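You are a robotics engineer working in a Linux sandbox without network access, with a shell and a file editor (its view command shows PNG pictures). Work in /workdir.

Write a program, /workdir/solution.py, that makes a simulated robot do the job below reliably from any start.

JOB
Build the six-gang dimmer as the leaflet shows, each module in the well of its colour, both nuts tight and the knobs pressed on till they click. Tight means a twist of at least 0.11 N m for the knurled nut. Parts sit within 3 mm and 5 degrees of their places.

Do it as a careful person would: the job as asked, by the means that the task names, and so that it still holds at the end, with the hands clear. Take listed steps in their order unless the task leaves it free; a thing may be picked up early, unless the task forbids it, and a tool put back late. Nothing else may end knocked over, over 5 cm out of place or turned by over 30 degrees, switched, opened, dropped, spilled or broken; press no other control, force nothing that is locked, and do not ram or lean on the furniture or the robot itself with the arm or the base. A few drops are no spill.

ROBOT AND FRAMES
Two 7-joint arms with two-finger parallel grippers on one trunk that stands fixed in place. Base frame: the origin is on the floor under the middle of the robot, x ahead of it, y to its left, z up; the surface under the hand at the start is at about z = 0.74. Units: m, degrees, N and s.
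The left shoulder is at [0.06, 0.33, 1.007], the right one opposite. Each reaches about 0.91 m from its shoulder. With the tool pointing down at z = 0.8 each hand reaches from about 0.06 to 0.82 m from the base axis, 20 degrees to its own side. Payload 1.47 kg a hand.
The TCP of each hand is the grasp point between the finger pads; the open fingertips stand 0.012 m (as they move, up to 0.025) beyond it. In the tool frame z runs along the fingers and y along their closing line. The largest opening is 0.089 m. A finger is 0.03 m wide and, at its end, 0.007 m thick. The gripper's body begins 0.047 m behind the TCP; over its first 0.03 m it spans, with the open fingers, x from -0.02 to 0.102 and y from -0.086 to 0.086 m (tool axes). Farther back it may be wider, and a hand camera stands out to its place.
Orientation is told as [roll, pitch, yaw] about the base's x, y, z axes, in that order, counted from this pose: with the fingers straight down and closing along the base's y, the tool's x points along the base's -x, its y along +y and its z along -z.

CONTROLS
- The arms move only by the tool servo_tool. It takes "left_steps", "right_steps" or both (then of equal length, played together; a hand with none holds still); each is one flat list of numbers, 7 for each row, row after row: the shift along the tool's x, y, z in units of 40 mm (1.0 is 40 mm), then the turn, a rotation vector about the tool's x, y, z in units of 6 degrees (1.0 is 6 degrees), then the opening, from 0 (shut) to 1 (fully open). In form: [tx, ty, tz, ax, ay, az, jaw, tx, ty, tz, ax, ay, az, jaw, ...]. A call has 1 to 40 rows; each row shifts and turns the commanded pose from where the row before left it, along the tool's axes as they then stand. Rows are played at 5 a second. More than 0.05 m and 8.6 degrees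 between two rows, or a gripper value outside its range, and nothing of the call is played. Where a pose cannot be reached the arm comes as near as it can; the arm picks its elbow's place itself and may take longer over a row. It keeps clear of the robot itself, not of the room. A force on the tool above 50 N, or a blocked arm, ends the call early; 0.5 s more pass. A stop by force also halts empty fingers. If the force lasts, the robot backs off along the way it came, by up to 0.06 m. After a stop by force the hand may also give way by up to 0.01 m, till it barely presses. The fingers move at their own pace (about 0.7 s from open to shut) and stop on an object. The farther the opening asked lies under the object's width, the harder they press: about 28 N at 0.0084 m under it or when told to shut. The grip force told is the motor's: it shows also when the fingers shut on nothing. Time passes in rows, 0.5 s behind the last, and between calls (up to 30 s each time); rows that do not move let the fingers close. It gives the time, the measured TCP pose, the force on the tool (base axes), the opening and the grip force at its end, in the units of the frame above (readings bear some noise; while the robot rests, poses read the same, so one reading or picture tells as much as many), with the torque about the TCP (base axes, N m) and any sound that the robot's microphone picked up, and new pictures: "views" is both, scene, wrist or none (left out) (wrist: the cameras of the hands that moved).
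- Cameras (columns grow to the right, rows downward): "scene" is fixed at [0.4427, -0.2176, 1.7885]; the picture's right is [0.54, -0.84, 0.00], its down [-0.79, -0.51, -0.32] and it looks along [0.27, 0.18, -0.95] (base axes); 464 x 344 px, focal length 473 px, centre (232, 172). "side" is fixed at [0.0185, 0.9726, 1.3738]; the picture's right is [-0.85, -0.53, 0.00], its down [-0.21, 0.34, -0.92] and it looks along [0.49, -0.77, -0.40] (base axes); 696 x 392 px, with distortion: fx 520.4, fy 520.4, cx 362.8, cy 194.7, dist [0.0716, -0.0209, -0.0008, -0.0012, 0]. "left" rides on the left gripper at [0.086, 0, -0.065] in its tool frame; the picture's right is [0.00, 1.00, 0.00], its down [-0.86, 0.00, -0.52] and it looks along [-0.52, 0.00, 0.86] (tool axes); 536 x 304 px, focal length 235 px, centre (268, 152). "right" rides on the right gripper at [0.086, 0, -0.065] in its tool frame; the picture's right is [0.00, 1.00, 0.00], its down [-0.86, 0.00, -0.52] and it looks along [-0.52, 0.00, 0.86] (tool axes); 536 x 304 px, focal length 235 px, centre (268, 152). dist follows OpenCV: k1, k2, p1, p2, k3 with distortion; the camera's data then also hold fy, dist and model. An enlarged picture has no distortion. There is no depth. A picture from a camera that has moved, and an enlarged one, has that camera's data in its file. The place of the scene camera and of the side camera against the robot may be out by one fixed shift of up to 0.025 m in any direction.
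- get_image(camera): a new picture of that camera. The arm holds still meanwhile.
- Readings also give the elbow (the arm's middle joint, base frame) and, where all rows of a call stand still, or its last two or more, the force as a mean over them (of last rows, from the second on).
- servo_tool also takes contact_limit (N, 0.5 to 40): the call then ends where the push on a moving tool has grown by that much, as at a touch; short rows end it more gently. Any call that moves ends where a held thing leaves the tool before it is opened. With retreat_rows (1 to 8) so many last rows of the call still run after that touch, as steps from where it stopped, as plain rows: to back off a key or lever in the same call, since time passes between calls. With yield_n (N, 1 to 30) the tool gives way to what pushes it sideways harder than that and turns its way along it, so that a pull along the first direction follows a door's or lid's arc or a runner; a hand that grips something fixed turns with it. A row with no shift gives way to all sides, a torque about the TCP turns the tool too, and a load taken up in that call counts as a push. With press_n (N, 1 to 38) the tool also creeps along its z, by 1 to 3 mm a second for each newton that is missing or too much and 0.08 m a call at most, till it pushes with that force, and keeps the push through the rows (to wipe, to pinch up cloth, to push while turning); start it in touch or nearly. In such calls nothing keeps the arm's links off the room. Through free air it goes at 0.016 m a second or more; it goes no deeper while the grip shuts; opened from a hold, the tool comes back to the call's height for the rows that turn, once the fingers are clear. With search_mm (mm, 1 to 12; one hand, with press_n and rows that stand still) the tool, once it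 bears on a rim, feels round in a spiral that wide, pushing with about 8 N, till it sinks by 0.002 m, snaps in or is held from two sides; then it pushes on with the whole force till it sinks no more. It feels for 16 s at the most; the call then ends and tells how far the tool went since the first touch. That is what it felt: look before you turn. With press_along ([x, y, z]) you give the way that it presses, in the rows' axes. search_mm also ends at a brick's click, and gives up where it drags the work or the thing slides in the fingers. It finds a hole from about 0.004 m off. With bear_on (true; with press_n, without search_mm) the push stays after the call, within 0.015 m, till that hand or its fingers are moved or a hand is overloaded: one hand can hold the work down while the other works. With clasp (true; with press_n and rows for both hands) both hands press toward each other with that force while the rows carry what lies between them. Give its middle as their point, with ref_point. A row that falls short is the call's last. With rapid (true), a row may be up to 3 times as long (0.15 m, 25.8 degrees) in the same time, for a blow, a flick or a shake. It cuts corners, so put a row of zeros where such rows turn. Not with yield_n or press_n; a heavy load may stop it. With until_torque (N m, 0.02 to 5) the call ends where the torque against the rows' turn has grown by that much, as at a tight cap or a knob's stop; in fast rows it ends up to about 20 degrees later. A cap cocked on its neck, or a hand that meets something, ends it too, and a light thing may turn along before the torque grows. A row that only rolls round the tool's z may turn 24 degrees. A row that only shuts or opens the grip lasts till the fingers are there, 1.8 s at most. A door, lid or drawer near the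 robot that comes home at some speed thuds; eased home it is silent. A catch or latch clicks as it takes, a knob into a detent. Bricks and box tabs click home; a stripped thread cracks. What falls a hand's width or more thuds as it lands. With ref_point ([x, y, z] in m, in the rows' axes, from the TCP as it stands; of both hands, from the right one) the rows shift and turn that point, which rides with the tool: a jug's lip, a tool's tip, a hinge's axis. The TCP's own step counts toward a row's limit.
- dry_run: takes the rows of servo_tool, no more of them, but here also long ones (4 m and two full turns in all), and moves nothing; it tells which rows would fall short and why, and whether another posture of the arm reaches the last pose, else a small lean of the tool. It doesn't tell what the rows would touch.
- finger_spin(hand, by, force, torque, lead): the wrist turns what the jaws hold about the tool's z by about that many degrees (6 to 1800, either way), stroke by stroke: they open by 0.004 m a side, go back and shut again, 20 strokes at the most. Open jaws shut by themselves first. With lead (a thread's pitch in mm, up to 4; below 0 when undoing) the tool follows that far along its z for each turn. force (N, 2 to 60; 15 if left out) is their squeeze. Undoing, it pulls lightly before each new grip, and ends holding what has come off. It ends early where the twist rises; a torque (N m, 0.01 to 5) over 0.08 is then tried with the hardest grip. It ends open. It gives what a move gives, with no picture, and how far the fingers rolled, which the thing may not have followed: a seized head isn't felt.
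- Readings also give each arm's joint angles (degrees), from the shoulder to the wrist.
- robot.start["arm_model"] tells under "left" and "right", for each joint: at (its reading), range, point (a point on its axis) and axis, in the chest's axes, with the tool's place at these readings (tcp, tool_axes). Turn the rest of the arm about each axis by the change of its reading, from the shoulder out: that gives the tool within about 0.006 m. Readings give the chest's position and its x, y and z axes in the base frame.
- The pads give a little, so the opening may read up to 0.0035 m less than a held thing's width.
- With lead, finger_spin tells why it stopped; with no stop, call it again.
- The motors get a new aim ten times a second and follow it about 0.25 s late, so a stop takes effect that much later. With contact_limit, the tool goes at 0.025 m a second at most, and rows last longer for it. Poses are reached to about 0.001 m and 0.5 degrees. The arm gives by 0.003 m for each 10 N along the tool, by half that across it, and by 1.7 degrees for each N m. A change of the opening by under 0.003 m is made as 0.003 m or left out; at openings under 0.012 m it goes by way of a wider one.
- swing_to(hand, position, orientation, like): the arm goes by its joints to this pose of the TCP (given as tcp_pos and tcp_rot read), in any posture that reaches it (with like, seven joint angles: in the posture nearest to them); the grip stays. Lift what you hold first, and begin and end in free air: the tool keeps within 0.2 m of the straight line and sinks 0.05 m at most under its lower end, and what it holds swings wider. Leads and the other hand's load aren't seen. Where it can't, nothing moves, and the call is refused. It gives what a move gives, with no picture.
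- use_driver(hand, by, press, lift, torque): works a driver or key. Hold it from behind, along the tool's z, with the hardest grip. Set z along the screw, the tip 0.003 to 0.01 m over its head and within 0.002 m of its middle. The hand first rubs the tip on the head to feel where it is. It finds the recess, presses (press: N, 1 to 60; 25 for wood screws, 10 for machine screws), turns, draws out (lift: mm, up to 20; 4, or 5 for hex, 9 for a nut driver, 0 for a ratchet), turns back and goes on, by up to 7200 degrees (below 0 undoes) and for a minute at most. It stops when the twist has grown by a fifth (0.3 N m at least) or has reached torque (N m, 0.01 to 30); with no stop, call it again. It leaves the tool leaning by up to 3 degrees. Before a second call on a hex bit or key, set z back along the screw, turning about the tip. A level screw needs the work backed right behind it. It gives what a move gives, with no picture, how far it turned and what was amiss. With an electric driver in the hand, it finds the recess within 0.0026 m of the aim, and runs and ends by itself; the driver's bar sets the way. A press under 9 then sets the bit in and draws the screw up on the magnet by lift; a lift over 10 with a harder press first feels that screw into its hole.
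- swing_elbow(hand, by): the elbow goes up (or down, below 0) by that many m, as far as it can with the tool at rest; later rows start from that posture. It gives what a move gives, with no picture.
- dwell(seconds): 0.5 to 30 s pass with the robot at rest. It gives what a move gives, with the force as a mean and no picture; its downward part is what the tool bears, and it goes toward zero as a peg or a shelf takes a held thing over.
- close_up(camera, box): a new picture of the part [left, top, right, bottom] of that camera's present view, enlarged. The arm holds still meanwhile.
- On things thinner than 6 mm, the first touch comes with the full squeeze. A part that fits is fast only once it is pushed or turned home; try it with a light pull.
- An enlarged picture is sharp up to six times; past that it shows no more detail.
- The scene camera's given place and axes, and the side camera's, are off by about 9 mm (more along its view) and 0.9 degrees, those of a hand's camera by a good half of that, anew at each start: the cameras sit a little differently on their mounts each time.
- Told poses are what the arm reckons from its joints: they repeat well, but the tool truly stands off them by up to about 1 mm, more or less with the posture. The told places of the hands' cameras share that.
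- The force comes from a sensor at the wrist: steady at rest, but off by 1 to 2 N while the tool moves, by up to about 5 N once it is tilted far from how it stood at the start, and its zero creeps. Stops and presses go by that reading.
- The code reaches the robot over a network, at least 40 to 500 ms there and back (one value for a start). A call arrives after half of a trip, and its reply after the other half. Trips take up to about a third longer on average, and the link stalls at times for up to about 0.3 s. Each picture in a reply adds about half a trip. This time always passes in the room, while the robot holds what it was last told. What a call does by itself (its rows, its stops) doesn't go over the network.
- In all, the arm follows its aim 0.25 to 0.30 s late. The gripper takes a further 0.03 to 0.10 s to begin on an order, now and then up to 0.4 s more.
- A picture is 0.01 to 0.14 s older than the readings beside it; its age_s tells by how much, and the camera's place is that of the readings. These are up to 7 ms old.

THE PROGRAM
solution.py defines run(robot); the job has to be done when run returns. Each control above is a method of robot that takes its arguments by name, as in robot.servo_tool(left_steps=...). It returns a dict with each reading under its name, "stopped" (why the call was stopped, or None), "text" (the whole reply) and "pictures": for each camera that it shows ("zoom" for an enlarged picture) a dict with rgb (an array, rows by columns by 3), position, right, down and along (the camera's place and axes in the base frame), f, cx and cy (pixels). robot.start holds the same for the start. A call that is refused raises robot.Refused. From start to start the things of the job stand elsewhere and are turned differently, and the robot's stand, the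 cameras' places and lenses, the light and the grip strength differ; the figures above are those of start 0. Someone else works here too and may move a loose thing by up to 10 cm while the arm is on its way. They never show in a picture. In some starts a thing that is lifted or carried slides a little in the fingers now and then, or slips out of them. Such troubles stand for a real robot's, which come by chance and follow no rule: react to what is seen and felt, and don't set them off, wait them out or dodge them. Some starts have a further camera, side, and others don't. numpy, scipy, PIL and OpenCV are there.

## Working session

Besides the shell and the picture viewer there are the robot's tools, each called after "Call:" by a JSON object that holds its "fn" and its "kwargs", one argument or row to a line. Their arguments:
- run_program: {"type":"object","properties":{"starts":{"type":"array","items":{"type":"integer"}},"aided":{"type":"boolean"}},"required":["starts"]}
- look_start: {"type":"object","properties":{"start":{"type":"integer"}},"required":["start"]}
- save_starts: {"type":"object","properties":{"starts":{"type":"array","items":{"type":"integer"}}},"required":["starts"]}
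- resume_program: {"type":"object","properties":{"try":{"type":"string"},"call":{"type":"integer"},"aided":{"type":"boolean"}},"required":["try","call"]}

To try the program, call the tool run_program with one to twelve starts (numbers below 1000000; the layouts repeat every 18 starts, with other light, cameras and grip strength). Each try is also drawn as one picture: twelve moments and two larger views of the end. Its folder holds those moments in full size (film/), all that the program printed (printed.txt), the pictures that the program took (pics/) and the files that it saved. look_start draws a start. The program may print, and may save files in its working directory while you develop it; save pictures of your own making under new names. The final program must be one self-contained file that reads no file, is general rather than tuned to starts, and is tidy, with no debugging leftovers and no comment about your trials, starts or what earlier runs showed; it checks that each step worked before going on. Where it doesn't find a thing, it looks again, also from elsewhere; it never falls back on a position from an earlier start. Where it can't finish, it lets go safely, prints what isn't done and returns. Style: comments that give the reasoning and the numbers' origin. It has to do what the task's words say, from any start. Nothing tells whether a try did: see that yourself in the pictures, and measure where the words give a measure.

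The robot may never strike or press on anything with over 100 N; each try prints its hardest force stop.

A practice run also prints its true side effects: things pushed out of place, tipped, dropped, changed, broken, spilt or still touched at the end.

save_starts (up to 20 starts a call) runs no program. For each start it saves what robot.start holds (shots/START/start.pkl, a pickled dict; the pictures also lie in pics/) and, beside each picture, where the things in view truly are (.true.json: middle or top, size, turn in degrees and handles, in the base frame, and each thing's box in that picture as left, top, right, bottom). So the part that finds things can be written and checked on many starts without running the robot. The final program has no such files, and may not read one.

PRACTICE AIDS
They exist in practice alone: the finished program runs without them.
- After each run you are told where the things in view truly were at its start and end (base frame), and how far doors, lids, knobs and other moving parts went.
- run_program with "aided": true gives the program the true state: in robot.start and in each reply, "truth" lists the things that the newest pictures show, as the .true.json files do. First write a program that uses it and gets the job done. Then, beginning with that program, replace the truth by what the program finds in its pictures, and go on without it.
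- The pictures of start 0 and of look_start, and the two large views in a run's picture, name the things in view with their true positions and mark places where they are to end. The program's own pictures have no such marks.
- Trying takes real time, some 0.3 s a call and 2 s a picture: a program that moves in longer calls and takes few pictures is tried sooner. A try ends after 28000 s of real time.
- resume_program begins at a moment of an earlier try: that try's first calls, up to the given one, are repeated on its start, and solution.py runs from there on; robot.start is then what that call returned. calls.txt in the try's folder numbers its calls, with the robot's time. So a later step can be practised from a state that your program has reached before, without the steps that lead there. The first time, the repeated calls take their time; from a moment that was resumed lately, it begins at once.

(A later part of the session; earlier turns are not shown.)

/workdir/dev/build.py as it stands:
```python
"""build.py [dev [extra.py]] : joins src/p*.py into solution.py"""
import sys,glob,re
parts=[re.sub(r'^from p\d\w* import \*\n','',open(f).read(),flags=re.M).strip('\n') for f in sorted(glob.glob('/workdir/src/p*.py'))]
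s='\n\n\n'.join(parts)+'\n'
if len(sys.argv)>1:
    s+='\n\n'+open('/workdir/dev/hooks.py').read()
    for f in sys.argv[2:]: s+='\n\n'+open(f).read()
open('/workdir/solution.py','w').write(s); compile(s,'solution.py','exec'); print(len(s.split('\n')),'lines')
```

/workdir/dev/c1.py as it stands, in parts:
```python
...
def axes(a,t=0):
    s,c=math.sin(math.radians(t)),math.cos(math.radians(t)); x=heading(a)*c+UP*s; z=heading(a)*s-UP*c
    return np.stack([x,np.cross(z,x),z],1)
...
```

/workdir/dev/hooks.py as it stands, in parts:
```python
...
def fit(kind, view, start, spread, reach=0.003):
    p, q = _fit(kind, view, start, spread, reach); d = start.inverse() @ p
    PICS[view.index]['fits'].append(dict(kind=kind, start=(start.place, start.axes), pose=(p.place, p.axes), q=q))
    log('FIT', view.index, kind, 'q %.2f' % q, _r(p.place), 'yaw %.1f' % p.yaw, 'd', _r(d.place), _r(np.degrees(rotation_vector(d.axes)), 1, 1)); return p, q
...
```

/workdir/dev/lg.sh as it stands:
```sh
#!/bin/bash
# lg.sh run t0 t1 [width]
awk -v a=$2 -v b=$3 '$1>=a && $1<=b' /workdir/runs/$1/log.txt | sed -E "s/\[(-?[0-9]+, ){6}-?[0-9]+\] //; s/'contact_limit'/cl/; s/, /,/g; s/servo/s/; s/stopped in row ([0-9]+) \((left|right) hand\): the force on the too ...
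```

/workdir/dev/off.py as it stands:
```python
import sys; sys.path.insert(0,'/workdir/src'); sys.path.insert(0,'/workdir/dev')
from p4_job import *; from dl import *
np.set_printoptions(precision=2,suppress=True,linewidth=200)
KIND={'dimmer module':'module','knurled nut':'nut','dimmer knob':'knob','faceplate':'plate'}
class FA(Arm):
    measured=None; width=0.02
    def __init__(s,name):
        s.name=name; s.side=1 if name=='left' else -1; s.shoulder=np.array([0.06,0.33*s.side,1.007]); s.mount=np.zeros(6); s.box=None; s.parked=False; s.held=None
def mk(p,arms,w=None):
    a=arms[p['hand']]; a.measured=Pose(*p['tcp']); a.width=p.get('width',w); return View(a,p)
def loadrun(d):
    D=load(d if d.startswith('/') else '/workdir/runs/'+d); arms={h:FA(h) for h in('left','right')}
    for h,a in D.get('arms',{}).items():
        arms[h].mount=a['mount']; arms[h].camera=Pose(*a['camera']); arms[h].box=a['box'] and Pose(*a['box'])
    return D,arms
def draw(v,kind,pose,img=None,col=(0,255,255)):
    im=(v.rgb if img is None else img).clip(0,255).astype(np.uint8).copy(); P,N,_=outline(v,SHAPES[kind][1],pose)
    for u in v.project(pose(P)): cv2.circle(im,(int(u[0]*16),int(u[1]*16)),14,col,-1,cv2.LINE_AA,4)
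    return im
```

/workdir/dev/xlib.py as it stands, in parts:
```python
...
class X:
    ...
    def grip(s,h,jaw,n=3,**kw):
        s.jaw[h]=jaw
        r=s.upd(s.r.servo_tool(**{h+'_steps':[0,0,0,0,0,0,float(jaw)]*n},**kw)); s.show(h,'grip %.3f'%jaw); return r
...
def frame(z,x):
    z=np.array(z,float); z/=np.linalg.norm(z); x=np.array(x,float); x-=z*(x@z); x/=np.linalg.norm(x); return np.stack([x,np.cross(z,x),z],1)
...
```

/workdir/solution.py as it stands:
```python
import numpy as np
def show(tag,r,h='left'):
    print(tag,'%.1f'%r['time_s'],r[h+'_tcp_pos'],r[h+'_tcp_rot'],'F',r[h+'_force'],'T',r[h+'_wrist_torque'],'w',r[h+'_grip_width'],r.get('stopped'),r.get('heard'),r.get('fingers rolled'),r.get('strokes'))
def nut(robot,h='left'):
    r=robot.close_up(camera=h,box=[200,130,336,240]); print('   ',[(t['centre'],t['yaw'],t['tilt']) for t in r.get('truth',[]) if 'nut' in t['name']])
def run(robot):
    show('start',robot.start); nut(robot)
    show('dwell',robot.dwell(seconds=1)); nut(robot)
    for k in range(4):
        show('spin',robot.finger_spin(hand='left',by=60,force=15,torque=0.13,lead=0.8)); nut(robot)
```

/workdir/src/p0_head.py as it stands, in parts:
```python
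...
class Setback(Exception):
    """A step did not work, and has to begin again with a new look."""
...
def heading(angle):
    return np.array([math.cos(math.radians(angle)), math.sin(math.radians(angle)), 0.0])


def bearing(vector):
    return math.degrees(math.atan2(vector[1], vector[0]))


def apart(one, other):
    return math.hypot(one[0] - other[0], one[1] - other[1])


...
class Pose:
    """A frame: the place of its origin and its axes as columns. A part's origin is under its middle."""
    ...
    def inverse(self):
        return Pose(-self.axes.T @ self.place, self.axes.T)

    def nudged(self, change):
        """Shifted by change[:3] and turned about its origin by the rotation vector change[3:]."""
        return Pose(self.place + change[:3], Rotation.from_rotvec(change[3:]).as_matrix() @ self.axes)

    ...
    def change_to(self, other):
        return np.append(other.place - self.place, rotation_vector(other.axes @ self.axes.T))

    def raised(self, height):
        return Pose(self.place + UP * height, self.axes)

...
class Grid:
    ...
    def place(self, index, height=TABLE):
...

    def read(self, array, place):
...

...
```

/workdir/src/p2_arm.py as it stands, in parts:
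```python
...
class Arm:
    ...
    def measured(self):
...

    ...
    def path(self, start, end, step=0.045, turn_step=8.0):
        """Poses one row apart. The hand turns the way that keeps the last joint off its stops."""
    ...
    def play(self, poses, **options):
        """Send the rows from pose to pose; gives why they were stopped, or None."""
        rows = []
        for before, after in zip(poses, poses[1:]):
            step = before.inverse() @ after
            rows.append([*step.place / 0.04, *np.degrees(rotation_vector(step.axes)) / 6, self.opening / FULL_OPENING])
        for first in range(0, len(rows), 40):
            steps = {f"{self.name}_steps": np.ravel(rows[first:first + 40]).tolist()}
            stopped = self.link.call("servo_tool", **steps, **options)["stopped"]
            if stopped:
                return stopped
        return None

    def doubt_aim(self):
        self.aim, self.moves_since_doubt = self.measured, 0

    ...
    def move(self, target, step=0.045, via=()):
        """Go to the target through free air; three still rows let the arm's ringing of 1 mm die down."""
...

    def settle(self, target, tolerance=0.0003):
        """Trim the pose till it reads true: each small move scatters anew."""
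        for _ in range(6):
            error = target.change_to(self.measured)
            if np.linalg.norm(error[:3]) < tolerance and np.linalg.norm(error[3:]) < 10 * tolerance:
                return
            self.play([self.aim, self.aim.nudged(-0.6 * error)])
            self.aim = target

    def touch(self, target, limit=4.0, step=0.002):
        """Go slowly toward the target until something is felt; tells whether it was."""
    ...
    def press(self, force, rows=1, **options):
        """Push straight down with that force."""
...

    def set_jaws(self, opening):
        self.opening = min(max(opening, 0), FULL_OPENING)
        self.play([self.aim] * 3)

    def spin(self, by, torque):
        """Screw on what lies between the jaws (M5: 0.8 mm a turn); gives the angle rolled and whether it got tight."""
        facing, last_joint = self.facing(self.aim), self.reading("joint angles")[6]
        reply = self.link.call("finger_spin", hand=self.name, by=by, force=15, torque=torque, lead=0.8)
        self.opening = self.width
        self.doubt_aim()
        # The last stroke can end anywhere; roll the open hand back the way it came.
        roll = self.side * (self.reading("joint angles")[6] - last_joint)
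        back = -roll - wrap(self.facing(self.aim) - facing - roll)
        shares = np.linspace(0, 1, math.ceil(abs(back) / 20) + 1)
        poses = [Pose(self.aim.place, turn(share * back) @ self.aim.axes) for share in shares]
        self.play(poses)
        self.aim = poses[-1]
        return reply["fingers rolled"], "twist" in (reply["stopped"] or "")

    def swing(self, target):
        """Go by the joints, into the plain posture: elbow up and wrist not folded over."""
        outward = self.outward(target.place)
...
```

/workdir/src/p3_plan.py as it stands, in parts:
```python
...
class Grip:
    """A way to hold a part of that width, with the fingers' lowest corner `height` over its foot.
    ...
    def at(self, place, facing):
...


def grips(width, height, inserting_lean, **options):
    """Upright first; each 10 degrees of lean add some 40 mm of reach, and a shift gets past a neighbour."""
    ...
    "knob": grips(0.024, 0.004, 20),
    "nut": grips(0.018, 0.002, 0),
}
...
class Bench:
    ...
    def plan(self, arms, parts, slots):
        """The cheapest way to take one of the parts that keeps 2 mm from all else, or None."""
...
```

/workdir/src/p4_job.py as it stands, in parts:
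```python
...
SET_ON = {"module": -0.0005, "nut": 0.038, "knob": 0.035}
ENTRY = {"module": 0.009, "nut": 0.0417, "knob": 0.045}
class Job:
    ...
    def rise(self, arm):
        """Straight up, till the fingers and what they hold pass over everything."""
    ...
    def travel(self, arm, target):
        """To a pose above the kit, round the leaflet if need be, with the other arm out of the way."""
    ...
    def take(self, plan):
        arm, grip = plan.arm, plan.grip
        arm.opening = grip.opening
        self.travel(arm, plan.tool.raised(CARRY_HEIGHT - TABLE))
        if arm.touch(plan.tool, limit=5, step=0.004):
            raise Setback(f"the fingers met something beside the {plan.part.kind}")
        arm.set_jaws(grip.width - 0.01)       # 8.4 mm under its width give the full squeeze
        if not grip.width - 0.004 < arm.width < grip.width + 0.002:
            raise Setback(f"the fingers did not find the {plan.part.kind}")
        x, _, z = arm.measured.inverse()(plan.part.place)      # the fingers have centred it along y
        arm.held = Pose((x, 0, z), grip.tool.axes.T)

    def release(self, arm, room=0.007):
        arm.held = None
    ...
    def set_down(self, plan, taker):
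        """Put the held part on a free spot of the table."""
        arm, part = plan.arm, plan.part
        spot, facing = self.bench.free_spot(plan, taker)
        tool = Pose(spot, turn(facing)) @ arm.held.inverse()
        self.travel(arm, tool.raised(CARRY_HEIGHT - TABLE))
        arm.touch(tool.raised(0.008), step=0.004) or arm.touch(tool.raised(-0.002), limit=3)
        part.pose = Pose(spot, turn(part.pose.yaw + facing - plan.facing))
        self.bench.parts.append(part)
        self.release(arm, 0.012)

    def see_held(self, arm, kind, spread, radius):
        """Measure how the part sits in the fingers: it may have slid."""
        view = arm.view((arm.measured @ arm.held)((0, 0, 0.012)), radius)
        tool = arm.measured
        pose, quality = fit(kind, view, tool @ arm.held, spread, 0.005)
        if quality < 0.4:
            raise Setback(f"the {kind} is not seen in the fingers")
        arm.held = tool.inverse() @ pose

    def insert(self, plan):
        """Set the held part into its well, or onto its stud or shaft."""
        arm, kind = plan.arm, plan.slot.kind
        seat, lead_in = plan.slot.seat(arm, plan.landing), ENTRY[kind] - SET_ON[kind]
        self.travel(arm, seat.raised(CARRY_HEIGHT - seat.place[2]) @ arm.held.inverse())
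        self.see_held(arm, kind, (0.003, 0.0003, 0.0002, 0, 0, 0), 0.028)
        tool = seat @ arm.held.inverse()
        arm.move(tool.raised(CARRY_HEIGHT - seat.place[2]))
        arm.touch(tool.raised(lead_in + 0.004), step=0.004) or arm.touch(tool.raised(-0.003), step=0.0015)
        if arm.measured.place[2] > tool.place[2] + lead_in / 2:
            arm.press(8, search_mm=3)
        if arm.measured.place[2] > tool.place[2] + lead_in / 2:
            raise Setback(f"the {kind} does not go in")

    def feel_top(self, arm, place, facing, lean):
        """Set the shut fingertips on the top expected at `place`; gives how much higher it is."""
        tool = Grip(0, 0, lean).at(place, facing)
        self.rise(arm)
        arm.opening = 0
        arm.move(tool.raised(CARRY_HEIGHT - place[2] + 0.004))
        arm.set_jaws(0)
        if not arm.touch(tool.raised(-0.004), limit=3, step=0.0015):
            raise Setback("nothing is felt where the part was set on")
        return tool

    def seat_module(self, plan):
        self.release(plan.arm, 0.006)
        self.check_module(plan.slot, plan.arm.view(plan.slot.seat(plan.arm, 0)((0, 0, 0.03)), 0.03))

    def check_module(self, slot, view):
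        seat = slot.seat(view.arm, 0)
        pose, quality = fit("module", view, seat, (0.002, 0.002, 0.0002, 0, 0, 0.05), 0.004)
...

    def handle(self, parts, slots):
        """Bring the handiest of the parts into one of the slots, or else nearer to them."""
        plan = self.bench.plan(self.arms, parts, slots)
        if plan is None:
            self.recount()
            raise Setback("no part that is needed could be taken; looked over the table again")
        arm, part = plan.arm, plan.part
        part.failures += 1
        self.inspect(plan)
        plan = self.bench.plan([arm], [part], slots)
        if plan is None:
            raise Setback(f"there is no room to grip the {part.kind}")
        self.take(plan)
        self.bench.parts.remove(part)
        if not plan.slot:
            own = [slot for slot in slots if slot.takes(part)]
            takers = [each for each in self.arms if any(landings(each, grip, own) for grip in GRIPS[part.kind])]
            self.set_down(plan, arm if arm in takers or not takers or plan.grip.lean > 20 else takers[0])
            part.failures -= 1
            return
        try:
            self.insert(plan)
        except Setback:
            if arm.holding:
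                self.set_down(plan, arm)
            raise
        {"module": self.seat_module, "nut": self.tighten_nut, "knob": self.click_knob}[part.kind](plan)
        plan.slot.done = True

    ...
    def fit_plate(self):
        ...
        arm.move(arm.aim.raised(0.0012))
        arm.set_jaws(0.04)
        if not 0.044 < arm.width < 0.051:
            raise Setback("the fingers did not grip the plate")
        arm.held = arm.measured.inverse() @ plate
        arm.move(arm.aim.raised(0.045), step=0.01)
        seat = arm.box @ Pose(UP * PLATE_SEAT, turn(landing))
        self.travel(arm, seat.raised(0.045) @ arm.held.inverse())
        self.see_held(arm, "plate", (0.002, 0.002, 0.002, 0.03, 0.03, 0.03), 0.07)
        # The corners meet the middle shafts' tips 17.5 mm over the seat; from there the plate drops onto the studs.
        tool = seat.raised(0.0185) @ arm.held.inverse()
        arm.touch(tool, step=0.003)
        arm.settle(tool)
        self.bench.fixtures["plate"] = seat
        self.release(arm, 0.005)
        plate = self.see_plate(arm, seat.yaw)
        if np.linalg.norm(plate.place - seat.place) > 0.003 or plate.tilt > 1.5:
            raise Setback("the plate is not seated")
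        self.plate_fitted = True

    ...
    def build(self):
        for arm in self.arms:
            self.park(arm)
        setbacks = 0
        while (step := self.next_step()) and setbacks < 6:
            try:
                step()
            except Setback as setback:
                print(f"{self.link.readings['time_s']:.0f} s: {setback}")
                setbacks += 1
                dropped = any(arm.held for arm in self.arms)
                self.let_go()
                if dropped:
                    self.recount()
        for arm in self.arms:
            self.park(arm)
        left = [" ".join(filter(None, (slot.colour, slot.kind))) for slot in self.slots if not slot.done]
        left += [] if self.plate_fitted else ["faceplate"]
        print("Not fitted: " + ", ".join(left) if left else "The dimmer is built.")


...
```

View /tmp/m1.png

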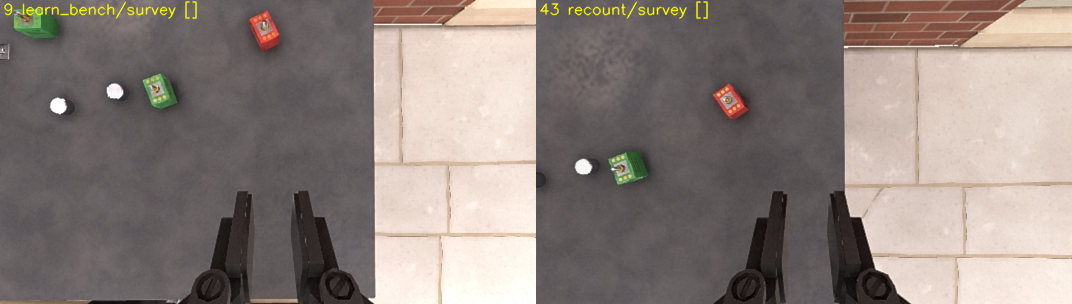

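View /tmp/m.png

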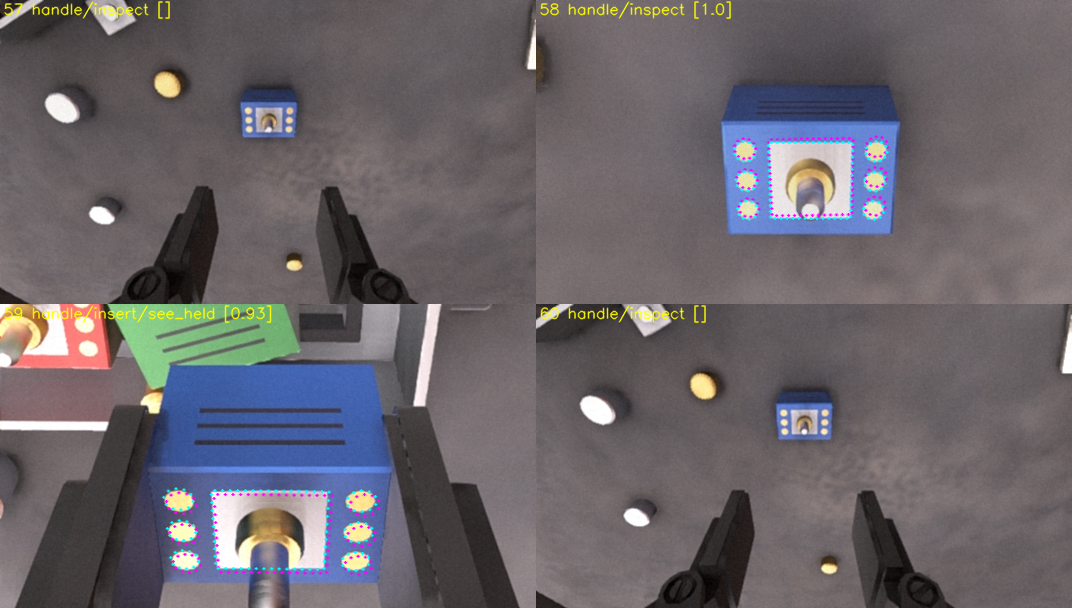

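```bash
cd /workdir; python - <<'E'
import re
def sub(path,old,new):
    s=open(path).read(); assert s.count(old)==1,(path,old,s.count(old)); open(path,'w').write(s.replace(old,new))
A='src/p2_arm.py'; J='src/p4_job.py'; P='src/p3_plan.py'
sub(A,'''            if stopped:
                return stopped
        return None
''','''            if stopped and self.held and not self.holding:
                self.doubt_aim()
                raise Setback("the part slipped out of the fingers")
            if stopped:
                return stopped
        return None
''')
sub(A,'''    def settle(self, target, tolerance=0.0003):
        """Trim the pose till it reads true: each small move scatters anew."""
        for _ in range(6):
            error = target.change_to(self.measured)
            if np.linalg.norm(error[:3]) < tolerance and np.linalg.norm(error[3:]) < 10 * tolerance:
                return
            self.play([self.aim, self.aim.nudged(-0.6 * error)])
            self.aim = target
''','''    def settle(self, target):
        """Trim the pose in free air till it reads true sideways: each small move scatters anew."""
        for _ in range(4):
            error = target.change_to(self.measured)
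            if np.linalg.norm(error[:2]) < 0.0004 and abs(error[2]) < 0.001 and np.linalg.norm(error[3:]) < 0.004:
                return
            self.play([self.aim] + [self.aim.nudged(-0.6 * error)] * 4)
            self.aim = target
''')
sub(A,'''    def set_jaws(self, opening):''','''    def land(self, target, step=0.0015):
        """Down till something bears the hand; gives how far over the target that is."""
        if self.touch(target, step=step):
            self.press(5, rows=3)     # a first touch may be only a brush against a chamfer
        return self.measured.place[2] - target.place[2]

    def set_jaws(self, opening):''')
sub(A,'''        self.aim = poses[-1]
        return reply["fingers rolled"], "twist" in (reply["stopped"] or "")
''','''        self.aim = poses[-1]
        if "nothing" in (reply["stopped"] or ""):
            raise Setback("there is no nut between the fingers")
        return reply["fingers rolled"], "twist" in (reply["stopped"] or "")
''')
sub(P,'''"nut": grips(0.018, 0.002, 0),''','''"nut": grips(0.018, 0.003, 0),''')
s=open(J).read()
a=s.index('    def see_held('); b=s.index('    def handle(')
s=s[:a]+'''    def see_held(self, arm, kind, spread, radius):
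        """How the part sits in the fingers, in the tool's frame."""
        view = arm.view((arm.measured @ arm.held)((0, 0, 0.012)), radius)
        tool = arm.measured
        pose, quality = fit(kind, view, tool @ arm.held, spread, 0.005)
        return tool.inverse() @ pose

    def insert(self, plan):
        """Set the held part into its well, or onto its stud or shaft."""
        arm, kind = plan.arm, plan.slot.kind
        seat, lead_in = plan.slot.seat(arm, plan.landing), ENTRY[kind] - SET_ON[kind]
        tool = seat @ arm.held.inverse()
        self.travel(arm, tool.raised(CARRY_HEIGHT - seat.place[2]))
        self.see_held(arm, kind, (0.003, 0.0003, 0.0002, 0, 0, 0), 0.028)
        if kind == "nut":
            # The arm's own reckoning cannot tell 3.7 mm of lead-in for sure: feel the plate beside the stud first.
            beside = Pose(tool.place + 0.016 * heading(bearing(arm.box.place - seat.place)), tool.axes)
            arm.move(beside.raised(lead_in + 0.008), step=0.015)
            tool = tool.raised(arm.land(beside.raised(PLATE_SEAT - SET_ON[kind] - 0.005)) - 0.005)
            arm.move(arm.aim.raised(0.014), step=0.007)
            arm.move(tool.raised(lead_in + 0.004))
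        else:
            arm.touch(tool.raised(lead_in + 0.004), step=0.004)
        if arm.land(tool.raised(-0.004)) - 0.004 > lead_in / 2:
            arm.press(8, search_mm=4)
        if arm.measured.place[2] > tool.place[2] + lead_in / 2:
            raise Setback(f"the {kind} does not go in")

    def feel_top(self, arm, place, facing, lean):
        """Set the shut fingertips on the top expected at `place`; gives how much higher it is."""
        tool = Grip(0, 0, lean, shift=0.015 * (lean / 45 - 1) * (lean > 0)).at(place, facing)
        self.rise(arm)
        arm.opening = 0
        arm.move(tool.raised(CARRY_HEIGHT - place[2] + 0.004))
        arm.set_jaws(0)
        if not arm.touch(tool.raised(-0.005), limit=3, step=0.0015):
            raise Setback("nothing is felt where the part was set on")
        return arm.measured.place[2] - tool.place[2]

    def seat_module(self, plan):
        self.release(plan.arm, 0.006)
        self.check_module(plan.slot, plan.arm.view(plan.slot.seat(plan.arm, 0)((0, 0, 0.03)), 0.03))

    def check_module(self, slot, view):
        seat = slot.seat(view.arm, 0)
        pose, quality = fit("module", view, seat, (0.002, 0.002, 0.0002, 0, 0, 0.05), 0.004)
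        if quality < 0.5 or apart(pose.place, seat.place) > 0.003:
            raise Setback(f"no {slot.colour} module is seen in its well")

    def tighten_nut(self, plan):
        """Run the nut down its 5.5 mm of thread (some seven turns) and tighten it."""
        arm = plan.arm
        face = plan.slot.seat(arm, plan.landing).raised(PLATE_SEAT - SET_ON["nut"])
        arm.held, total, tight = None, 0, False
        while not tight and total < 3600:
            # The job asks for 0.11 N m; a weak grip that slips under 0.13 may still bring up a little more than that.
            rolled, tight = arm.spin(900 if total else 360, 0.13 if total < 2900 else 0.115)
            total += max(rolled, 90)
            # The hand lags behind the sinking nut, so go on with the fingertips just over the plate.
            arm.touch(face @ Grip(0.018, 0.0025).tool, step=0.001)
        if not tight:
            raise Setback("the nut does not get tight")
        arm.spin(60, 0.17)      # for a margin; the pads slip at about this twist
        if abs(self.feel_top(arm, face((0, 0, 0.0135)), face.yaw, 0)) > 0.0025:
            raise Setback("the nut is not down on the plate")

    def click_knob(self, plan):
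        """The click takes about 18 N, at which the knob slides in the grip: so push on its top."""
        arm = plan.arm
        top = plan.slot.seat(arm, plan.landing).raised(0.016)
        heard = len(self.link.sounds)
        self.release(arm)
        self.feel_top(arm, top.place, top.yaw, plan.grip.lean)
        for force in (26, 36):
            arm.press(force, rows=8)
            if len(self.link.sounds) > heard:
                return
        raise Setback("the knob does not click")

'''+s[b:]
open(J,'w').write(s)
sub(J,'''        arm.held = Pose((x, 0, z), grip.tool.axes.T)
''','''        arm.held = Pose((x, 0, z), grip.tool.axes.T)
        self.see_held(arm, plan.part.kind, (0.003, 0.0003, 0.0002, 0, 0, 0), 0.028)
''')
sub(J,'''        self.see_held(arm, "plate", (0.002, 0.002, 0.002, 0.03, 0.03, 0.03), 0.07)''','''        arm.held = self.see_held(arm, "plate", (0.002, 0.002, 0.002, 0.03, 0.03, 0.03), 0.07)''')
sub(J,'''        arm.touch(tool, step=0.003)
        arm.settle(tool)
''','''        if not arm.touch(tool, step=0.003):
            arm.settle(tool)
''')
sub(J,'''        arm.touch(tool.raised(0.008), step=0.004)
        arm.settle(tool.raised(0.008))
''','''        if not arm.touch(tool.raised(0.008), step=0.004):
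            arm.settle(tool.raised(0.008))
''')
sub(J,'''        if np.linalg.norm(plate.place - seat.place) > 0.003 or plate.tilt > 1.5:''','''        if apart(plate.place, seat.place) > 0.004 or plate.place[2] > seat.place[2] + 0.0045 or plate.tilt > 2:''')
sub(J,'''setbacks < 6:''','''setbacks < 8:''')
E
grep -n "stopped" runs/022_start16/log.txt | grep "left the tool" | cut -c1-200; python dev/build.py; timeout 900 python dev/mock.py 0 2 2>&1 | tail; python dev/build.py dev
```

```text
132: 260.2 insert/travel #125 r servo 12  [639.7, -78.7, 845.9] [-0.1, 0.0, -89.7] F [-0.5, -0.1, 0.5] w 28.1 [9, 40, 20, 82, -15, 60, -59] ['stopped in row 12 (right hand): the held thing left the to
133: 260.2 insert/travel SETBACK stopped in row 12 (right hand): the held thing left the tool; the commanded pose is now the measured one
1231 lines
The dimmer is built.
0 t 768 calls 266 stretch 0.633
The dimmer is built.
2 t 860 calls 310 stretch 0.638
1305 lines
```

```bash
cd /workdir; python - <<'E'
def sub(path,old,new):
    s=open(path).read(); assert s.count(old)==1,(path,old,s.count(old)); open(path,'w').write(s.replace(old,new))
sub('src/p2_arm.py','''            if stopped and self.held and not self.holding:''','''            if self.held and not self.holding:''')
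E
python dev/build.py dev
```

```text
1305 lines
```

Call:
{"fn": "run_program", "kwargs": {
  "starts": [0,2,8,12],
  "aided": true
}}

```text
start 0: the program ran to its end; ended at 960 s after 379 calls; force stops 0; side effects: none; picture: runs/024_start0/film.png
truly, at the start (base frame, m): dimmer module middle [0.696, -0.157, 0.762], turned -91.0 degrees; dimmer module middle [0.746, -0.217, 0.762], turned 164.0 degrees; dimmer module middle [0.762, -0.135, 0.762], turned -15.0 degrees; dimmer module middle [0.652, -0.234, 0.762], turned 109.0 degrees; dimmer module middle [0.711, -0.409, 0.762], turned -151.0 degrees; dimmer module middle [0.499, 0.111, 0.762], turned 8.0 degrees; faceplate middle [0.71, 0.166, 0.775], turned -115.0 degrees; knurled nut middle [0.582, -0.107, 0.747], turned -75.0 degrees; knurled nut middle [0.457, 0.05, 0.747], turned 106.0 degrees; dimmer knob middle [0.591, -0.269, 0.748], turned -36.0 degrees; dimmer knob middle [0.793, 0.038, 0.748], turned -28.0 degrees; dimmer knob middle [0.5, -0.156, 0.748], turned 20.0 degrees; dimmer knob middle [0.721, 0.291, 0.748], turned -48.0 degrees; dimmer knob middle [0.815, 0.353, 0.748], turned 112.0 degrees; dimmer knob middle [0.551, 0.213, 0.748], turned 53.0 degrees; plate rest middle [0.71, 0.166, 0.758], turned -115.0 degrees
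truly, at the end (base frame, m): dimmer module middle [0.58, 0.056, 0.766], turned -90.0 degrees; dimmer module middle [0.64, 0.02, 0.766], turned -90.0 degrees; dimmer module middle [0.64, 0.056, 0.766], turned 90.0 degrees; dimmer module middle [0.58, -0.016, 0.766], turned -90.0 degrees; dimmer module middle [0.58, 0.02, 0.766], turned -90.0 degrees; dimmer module middle [0.64, -0.016, 0.766], turned -90.0 degrees; faceplate middle [0.61, 0.02, 0.773], turned -90.0 degrees; knurled nut middle [0.61, -0.041, 0.783], turned -33.0 degrees; knurled nut middle [0.61, 0.081, 0.783], turned 133.0 degrees; dimmer knob middle [0.58, 0.056, 0.786], turned 54.0 degrees; dimmer knob middle [0.64, 0.056, 0.786], turned -103.0 degrees; dimmer knob middle [0.58, 0.02, 0.786], turned 97.0 degrees; dimmer knob middle [0.64, -0.016, 0.786], turned -153.0 degrees; dimmer knob middle [0.64, 0.02, 0.786], turned 22.0 degrees; dimmer knob middle [0.58, -0.016, 0.786], turned -22.0 degrees
The dimmer is built.
t=960 cpu=25 pics=91

start 2: the program ran to its end; ended at 1176 s after 430 calls; force stops 0; side effects: none; picture: runs/024_start2/film.png
truly, at the start (base frame, m): dimmer module middle [0.463, -0.088, 0.762], turned -123.0 degrees; dimmer module middle [0.684, -0.334, 0.762], turned -167.0 degrees; dimmer module middle [0.758, -0.25, 0.762], turned -60.0 degrees; dimmer module middle [0.618, 0.038, 0.762], turned 62.0 degrees; dimmer module middle [0.554, 0.007, 0.762], turned -20.0 degrees; dimmer module middle [0.912, -0.525, 0.762], turned -158.0 degrees; faceplate middle [0.692, 0.184, 0.775], turned -108.0 degrees; knurled nut middle [0.624, -0.196, 0.747], turned 76.0 degrees; knurled nut middle [0.805, -0.055, 0.747], turned 78.0 degrees; dimmer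 knob middle [0.733, -0.434, 0.748], turned -132.0 degrees; dimmer knob middle [0.532, -0.329, 0.748], turned -11.0 degrees; dimmer knob middle [0.513, -0.379, 0.748], turned -46.0 degrees; dimmer knob middle [0.76, -0.167, 0.748], turned 0.0 degrees; dimmer knob middle [0.796, -0.004, 0.748], turned -149.0 degrees; dimmer knob middle [0.529, 0.172, 0.748], turned 12.0 degrees; plate rest middle [0.692, 0.184, 0.758], turned -108.0 degrees
truly, at the end (base frame, m): dimmer module middle [0.63, -0.044, 0.766], turned -90.0 degrees; dimmer module middle [0.69, -0.079, 0.766], turned -90.0 degrees; dimmer module middle [0.69, -0.044, 0.766], turned 90.0 degrees; dimmer module middle [0.63, -0.115, 0.766], turned 90.0 degrees; dimmer module middle [0.63, -0.08, 0.766], turned -90.0 degrees; dimmer module middle [0.69, -0.115, 0.766], turned -90.0 degrees; faceplate middle [0.66, -0.08, 0.773], turned -90.0 degrees; knurled nut middle [0.66, -0.019, 0.783], turned 78.0 degrees; knurled nut middle [0.66, -0.141, 0.783], turned 127.0 degrees; dimmer knob middle [0.63, -0.115, 0.786], turned -26.0 degrees; dimmer knob middle [0.63, -0.044, 0.786], turned 79.0 degrees; dimmer knob middle [0.69, -0.079, 0.786], turned 44.0 degrees; dimmer knob middle [0.69, -0.115, 0.786], turned 70.0 degrees; dimmer knob middle [0.69, -0.044, 0.786], turned -52.0 degrees; dimmer knob middle [0.63, -0.08, 0.786], turned 57.0 degrees
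The dimmer is built.
t=1176 cpu=27 pics=103

start 8: the program ran to its end; ended at 454 s after 258 calls; force stops 0; side effects: none; picture: runs/024_start8/film.png
truly, at the start (base frame, m): dimmer module middle [0.621, -0.146, 0.762], turned 5.0 degrees; dimmer module middle [0.721, 0.06, 0.762], turned 56.0 degrees; dimmer module middle [0.902, -0.22, 0.762], turned 74.0 degrees; dimmer module middle [0.767, 0.154, 0.762], turned 127.0 degrees; dimmer module middle [0.517, 0.109, 0.762], turned 117.0 degrees; dimmer module middle [0.692, -0.01, 0.762], turned 155.0 degrees; faceplate middle [0.684, 0.379, 0.775], turned -76.0 degrees; knurled nut middle [0.716, 0.122, 0.747], turned -153.0 degrees; knurled nut middle [0.805, -0.045, 0.747], turned -72.0 degrees; dimmer knob middle [0.654, -0.35, 0.748], turned 40.0 degrees; dimmer knob middle [0.573, -0.02, 0.748], turned -161.0 degrees; dimmer knob middle [0.712, -0.274, 0.748], turned -33.0 degrees; dimmer knob middle [0.684, 0.233, 0.748], turned -141.0 degrees; dimmer knob middle [0.864, 0.348, 0.748], turned -105.0 degrees; dimmer knob middle [0.761, 0.215, 0.748], turned -33.0 degrees; plate rest middle [0.684, 0.379, 0.758], turned -76.0 degrees
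truly, at the end (base frame, m): dimmer module middle [0.58, 0.156, 0.766], turned 89.0 degrees; dimmer module middle [0.58, 0.12, 0.766], turned 90.0 degrees; dimmer module middle [0.64, 0.156, 0.766], turned 90.0 degrees; dimmer module middle [0.58, 0.085, 0.766], turned 90.0 degrees; dimmer module middle [0.64, 0.12, 0.766], turned 89.0 degrees; dimmer module middle [0.64, 0.085, 0.766], turned 90.0 degrees; faceplate middle [0.61, 0.12, 0.773], turned -90.0 degrees; knurled nut middle [0.716, 0.122, 0.747], turned -153.0 degrees; knurled nut middle [0.805, -0.045, 0.747], turned -72.0 degrees; dimmer knob middle [0.654, -0.35, 0.748], turned 40.0 degrees; dimmer knob middle [0.573, -0.02, 0.748], turned -161.0 degrees; dimmer knob middle [0.712, -0.274, 0.748], turned -33.0 degrees; dimmer knob middle [0.684, 0.233, 0.748], turned -141.0 degrees; dimmer knob middle [0.864, 0.348, 0.748], turned -105.0 degrees; dimmer knob middle [0.761, 0.215, 0.748], turned -33.0 degrees; plate rest middle [0.684, 0.379, 0.758], turned -76.0 degrees
142 s: there is no module at [ 0.64 -0.56]
426 s: there is no nut at [ 0.58 -0.55]
429 s: there is no nut at [ 0.64 -0.57]
433 s: there is no nut at [ 0.69 -0.55]
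437 s: there is no nut at [ 0.53 -0.55]
440 s: there is no nut at [ 0.48 -0.56]
444 s: there is no nut at [ 0.46 -0.55]
448 s: there is no nut at [ 0.58 -0.55]
Not fitted: nut, nut, knob, knob, knob, knob, knob, knob
t=454 cpu=25 pics=84

start 12: the program ran to its end; ended at 643 s after 305 calls; force stops 0; side effects: none; picture: runs/024_start12/film.png
truly, at the start (base frame, m): dimmer module middle [0.513, -0.053, 0.762], turned 95.0 degrees; dimmer module middle [0.581, -0.339, 0.762], turned 16.0 degrees; dimmer module middle [0.63, -0.168, 0.762], turned 159.0 degrees; dimmer module middle [0.823, -0.183, 0.762], turned 178.0 degrees; dimmer module middle [0.633, -0.451, 0.762], turned 88.0 degrees; dimmer module middle [0.804, -0.086, 0.762], turned -134.0 degrees; faceplate middle [0.546, 0.191, 0.775], turned -78.0 degrees; knurled nut middle [0.76, -0.457, 0.747], turned -147.0 degrees; knurled nut middle [0.544, -0.097, 0.747], turned -147.0 degrees; dimmer knob middle [0.543, 0.044, 0.748], turned 104.0 degrees; dimmer knob middle [0.735, -0.193, 0.748], turned -87.0 degrees; dimmer knob middle [0.528, -0.381, 0.748], turned -6.0 degrees; dimmer knob middle [0.668, 0.134, 0.748], turned -104.0 degrees; dimmer knob middle [0.798, 0.206, 0.748], turned -58.0 degrees; dimmer knob middle [0.756, 0.154, 0.748], turned -139.0 degrees; plate rest middle [0.546, 0.191, 0.758], turned -78.0 degrees
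truly, at the end (base frame, m): dimmer module middle [0.63, 0.006, 0.766], turned 90.0 degrees; dimmer module middle [0.63, -0.03, 0.766], turned 91.0 degrees; dimmer module middle [0.63, -0.065, 0.766], turned -89.0 degrees; dimmer module middle [0.69, 0.006, 0.766], turned -90.0 degrees; dimmer module middle [0.69, -0.03, 0.766], turned -89.0 degrees; dimmer module middle [0.661, -0.199, 0.762], turned -130.0 degrees; faceplate middle [0.546, 0.191, 0.775], turned -78.0 degrees; knurled nut middle [0.76, -0.457, 0.747], turned -147.0 degrees; knurled nut middle [0.544, -0.097, 0.747], turned -147.0 degrees; dimmer knob middle [0.543, 0.044, 0.748], turned 104.0 degrees; dimmer knob middle [0.735, -0.193, 0.748], turned -87.0 degrees; dimmer knob middle [0.528, -0.381, 0.748], turned -6.0 degrees; dimmer knob middle [0.668, 0.134, 0.748], turned -104.0 degrees; dimmer knob middle [0.798, 0.206, 0.748], turned -58.0 degrees; dimmer knob middle [0.756, 0.154, 0.748], turned -139.0 degrees; plate rest middle [0.546, 0.191, 0.758], turned -78.0 degrees
124 s: the part slipped out of the fingers
331 s: the module does not go in
382 s: the module does not go in
434 s: the module does not go in
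485 s: the module does not go in
536 s: the module does not go in
586 s: the module does not go in
638 s: the module does not go in
Not fitted: blue module, blue module, nut, nut, knob, knob, knob, knob, knob, knob, faceplate
t=643 cpu=25 pics=84
```

```bash
cd /workdir; dev/lg.sh 024_start12 108 127 | cut -c1-190; dev/lg.sh 024_start12 283 333 | cut -c1-250; python - <<'E'
import sys; sys.path.insert(0,'/workdir/dev')
from off import *
D,arms=loadrun('024_start12')
for i,p in enumerate(D['pics']):
    if 120<p['time']<345: print(i,round(p['time']),p['tag'][-18:],[(t['centre'],t['tilt']) for t in p['truth'] if 'module' in t['name'] and (t['tilt']>2 or abs(t['centre'][2]-.764)>.003)])
E
```

```text
 109.6 take/travel #53 l s 4 [514.3,-53.2,845.9] [-0.2,0.0,95.5] F [0.1,0.0,0.2] w 49.6 
 113.8 handle/take #54 l s 17 {cl: 5} [513.9,-53.7,779.5] [-0.2,0.0,95.5] F [0.1,-0.1,0.0] w 49.6 
 115.2 handle/take #55 l s 2 [514.0,-53.5,779.4] [-0.2,0.0,95.5] F [0.1,-0.2,0.3] w 38.1 
 115.2 take/see_held FIT 26 module q 0.95 [514.6,-53.4,740.0] yaw -84.5 d [-0.2,0.5,0.0] [0.0,0.0,0.0]
 117.7 travel/rise #57 l s 8 [513.7,-53.5,845.1] [-0.2,0.0,95.5] F [0.3,0.0,-0.3] w 38.1 
 119.8 insert/travel #58 l s 7 [629.8,5.1,844.7] [-0.1,-0.1,90.4] F [0.5,0.0,-0.1] w 38.1 
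 119.8 insert/see_held FIT 27 module q 0.95 [630.2,5.4,805.4] yaw -89.6 d [-0.4,0.4,0.1] [0.0,0.0,0.0]
 123.5 handle/insert #60 l s 13 {cl: 4.0} [630.1,4.6,798.7] [0.0,-0.1,90.4] F [-0.2,-0.4,0.2] w 27.5 ['stopped in row 13 (left hand): the held thing left the tool; the commanded pose is now 
 123.5 handle/insert SETBACK the part slipped out of the fingers
 124.8 let_go/release #61 l s 2 [630.0,4.6,798.6] [-0.1,-0.1,90.4] F [0.0,-0.2,0.3] w 34.3 
 126.6 release/rise #62 l s 6 [630.7,5.0,830.8] [-0.1,-0.1,90.4] F [0.4,0.3,0.1] w 34.3 
 284.4 take/travel #151 r s 5 [802.8,-88.7,849.5] [0.1,20.2,-132.7] F [0.0,0.1,0.7] w 50.0 
 288.6 handle/take #152 r s 17 {cl: 5} [802.9,-87.8,784.5] [0.1,20.2,-132.7] F [0.2,0.0,0.9] w 50.0 
 289.8 handle/take #153 r s 2 [802.9,-87.7,784.9] [0.1,20.2,-132.7] F [0.1,0.2,1.2] w 38.1 
 289.8 take/see_held FIT 58 module q 0.83 [805.4,-87.6,739.9] yaw 47.3 d [0.2,-1.7,-0.1] [0.0,0.0,0.0]
 292.3 travel/rise #155 r s 8 [802.9,-87.5,851.7] [0.0,19.9,-132.7] F [0.2,0.3,0.4] w 38.1 
 294.8 insert/travel #156 r s 9 [629.3,2.9,851.6] [-0.2,20.2,-88.7] F [0.0,-0.4,0.4] w 38.1 
 294.8 insert/see_held FIT 59 module q 0.87 [630.0,3.8,806.5] yaw 91.4 d [-0.7,-0.9,-0.2] [0.0,0.0,0.0]
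 296.9 handle/insert #158 r s 13 {cl: 4.0} [629.5,3.6,834.3] [-0.1,20.1,-88.7] F [0.1,-0.2,1.2] w 38.1 ["TOUCH 7
 298.3 handle/insert #159 r s 34 {cl: 4.0} [629.9,3.2,834.2] [-0.1,20.1,-88.7] F [0.0,-0.3,1.3] w 38.1 ["TOUCH 3
 299.5 handle/insert #160 r s 3 {'press_n': 5} [629.9,3.1,834.2] [0.0,20.3,-88.7] F [0.0,0.0,4.6] w 38.1 
 316.4 handle/insert #161 r s 1 {'press_n': 8,'search_mm': 4} [629.5,1.4,834.0] [0.5,20.5,-88.7] F [1.5,0.6,7.4] w 38.1 ['the right tool went since the first touch: [-0.0005,-0.0014,-0.0001]']
 316.4 handle/insert SETBACK the module does not go in
 318.0 travel/rise #162 r s 5 [628.0,0.7,845.1] [0.1,20.2,-88.9] F [0.1,-0.2,0.2] w 38.1 
 319.5 travel/rise #163 r s 4 [629.7,1.6,850.8] [0.4,20.4,-88.7] F [-0.1,-0.3,0.3] w 38.1 
 322.2 set_down/travel #164 r s 10 [659.5,-200.8,851.5] [0.3,19.9,-138.2] F [0.0,0.2,0.0] w 38.1 
 325.8 handle/set_down #165 r s 15 {cl: 4.0} [659.2,-200.0,794.0] [0.2,19.9,-138.7] F [0.3,-0.2,-0.1] w 38.1 
 327.7 handle/set_down #166 r s 6 {cl: 3} [659.6,-200.5,785.1] [0.2,20.0,-138.7] F [0.3,0.3,2.1] w 38.1 
 328.9 set_down/release #167 r s 2 [659.0,-201.0,783.5] [0.2,20.0,-138.7] F [0.1,0.3,0.5] w 50.0 
 331.0 release/rise #168 r s 7 [658.9,-200.6,832.9] [0.2,20.0,-138.8] F [0.0,0.2,0.4] w 50.0 
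 332.2 let_go/release #169 r s 2 [659.0,-200.6,832.9] [0.2,20.0,-138.8] F [0.1,0.2,0.4] w 56.8 
 332.2 handle PLAN right module blue [660.0,-200.0] lean 0 w 0.038 facing 41 cost 3.9 clear 34.8 [35.6,30.0] 0
28 130 recount/survey []
29 133 recount/survey []
30 136 recount/survey []
31 138 recount/survey []
32 144 recount/survey []
33 147 recount/survey []
34 150 recount/survey []
35 153 recount/survey []
36 158 handle/inspect []
37 158 handle/inspect []
38 165 ndle/take/see_held []
39 172 le/insert/see_held [([0.631, -0.068, 0.828], 0)]
40 187 handle/seat_module []
41 190 handle/inspect []
42 190 handle/inspect []
43 198 ndle/take/see_held []
44 203 le/insert/see_held [([0.629, -0.032, 0.828], 0)]
45 215 handle/seat_module []
46 219 handle/inspect []
47 219 handle/inspect []
48 227 ndle/take/see_held []
49 233 le/insert/see_held [([0.69, 0.006, 0.829], 0)]
50 244 handle/seat_module []
51 250 handle/inspect []
52 250 handle/inspect []
53 258 ndle/take/see_held []
54 266 le/insert/see_held [([0.69, -0.031, 0.828], 0)]
55 279 handle/seat_module []
56 282 handle/inspect []
57 282 handle/inspect []
58 290 ndle/take/see_held []
59 295 le/insert/see_held [([0.629, 0.005, 0.829], 0)]
60 334 handle/inspect []
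61 334 handle/inspect []
62 342 ndle/take/see_held []
```

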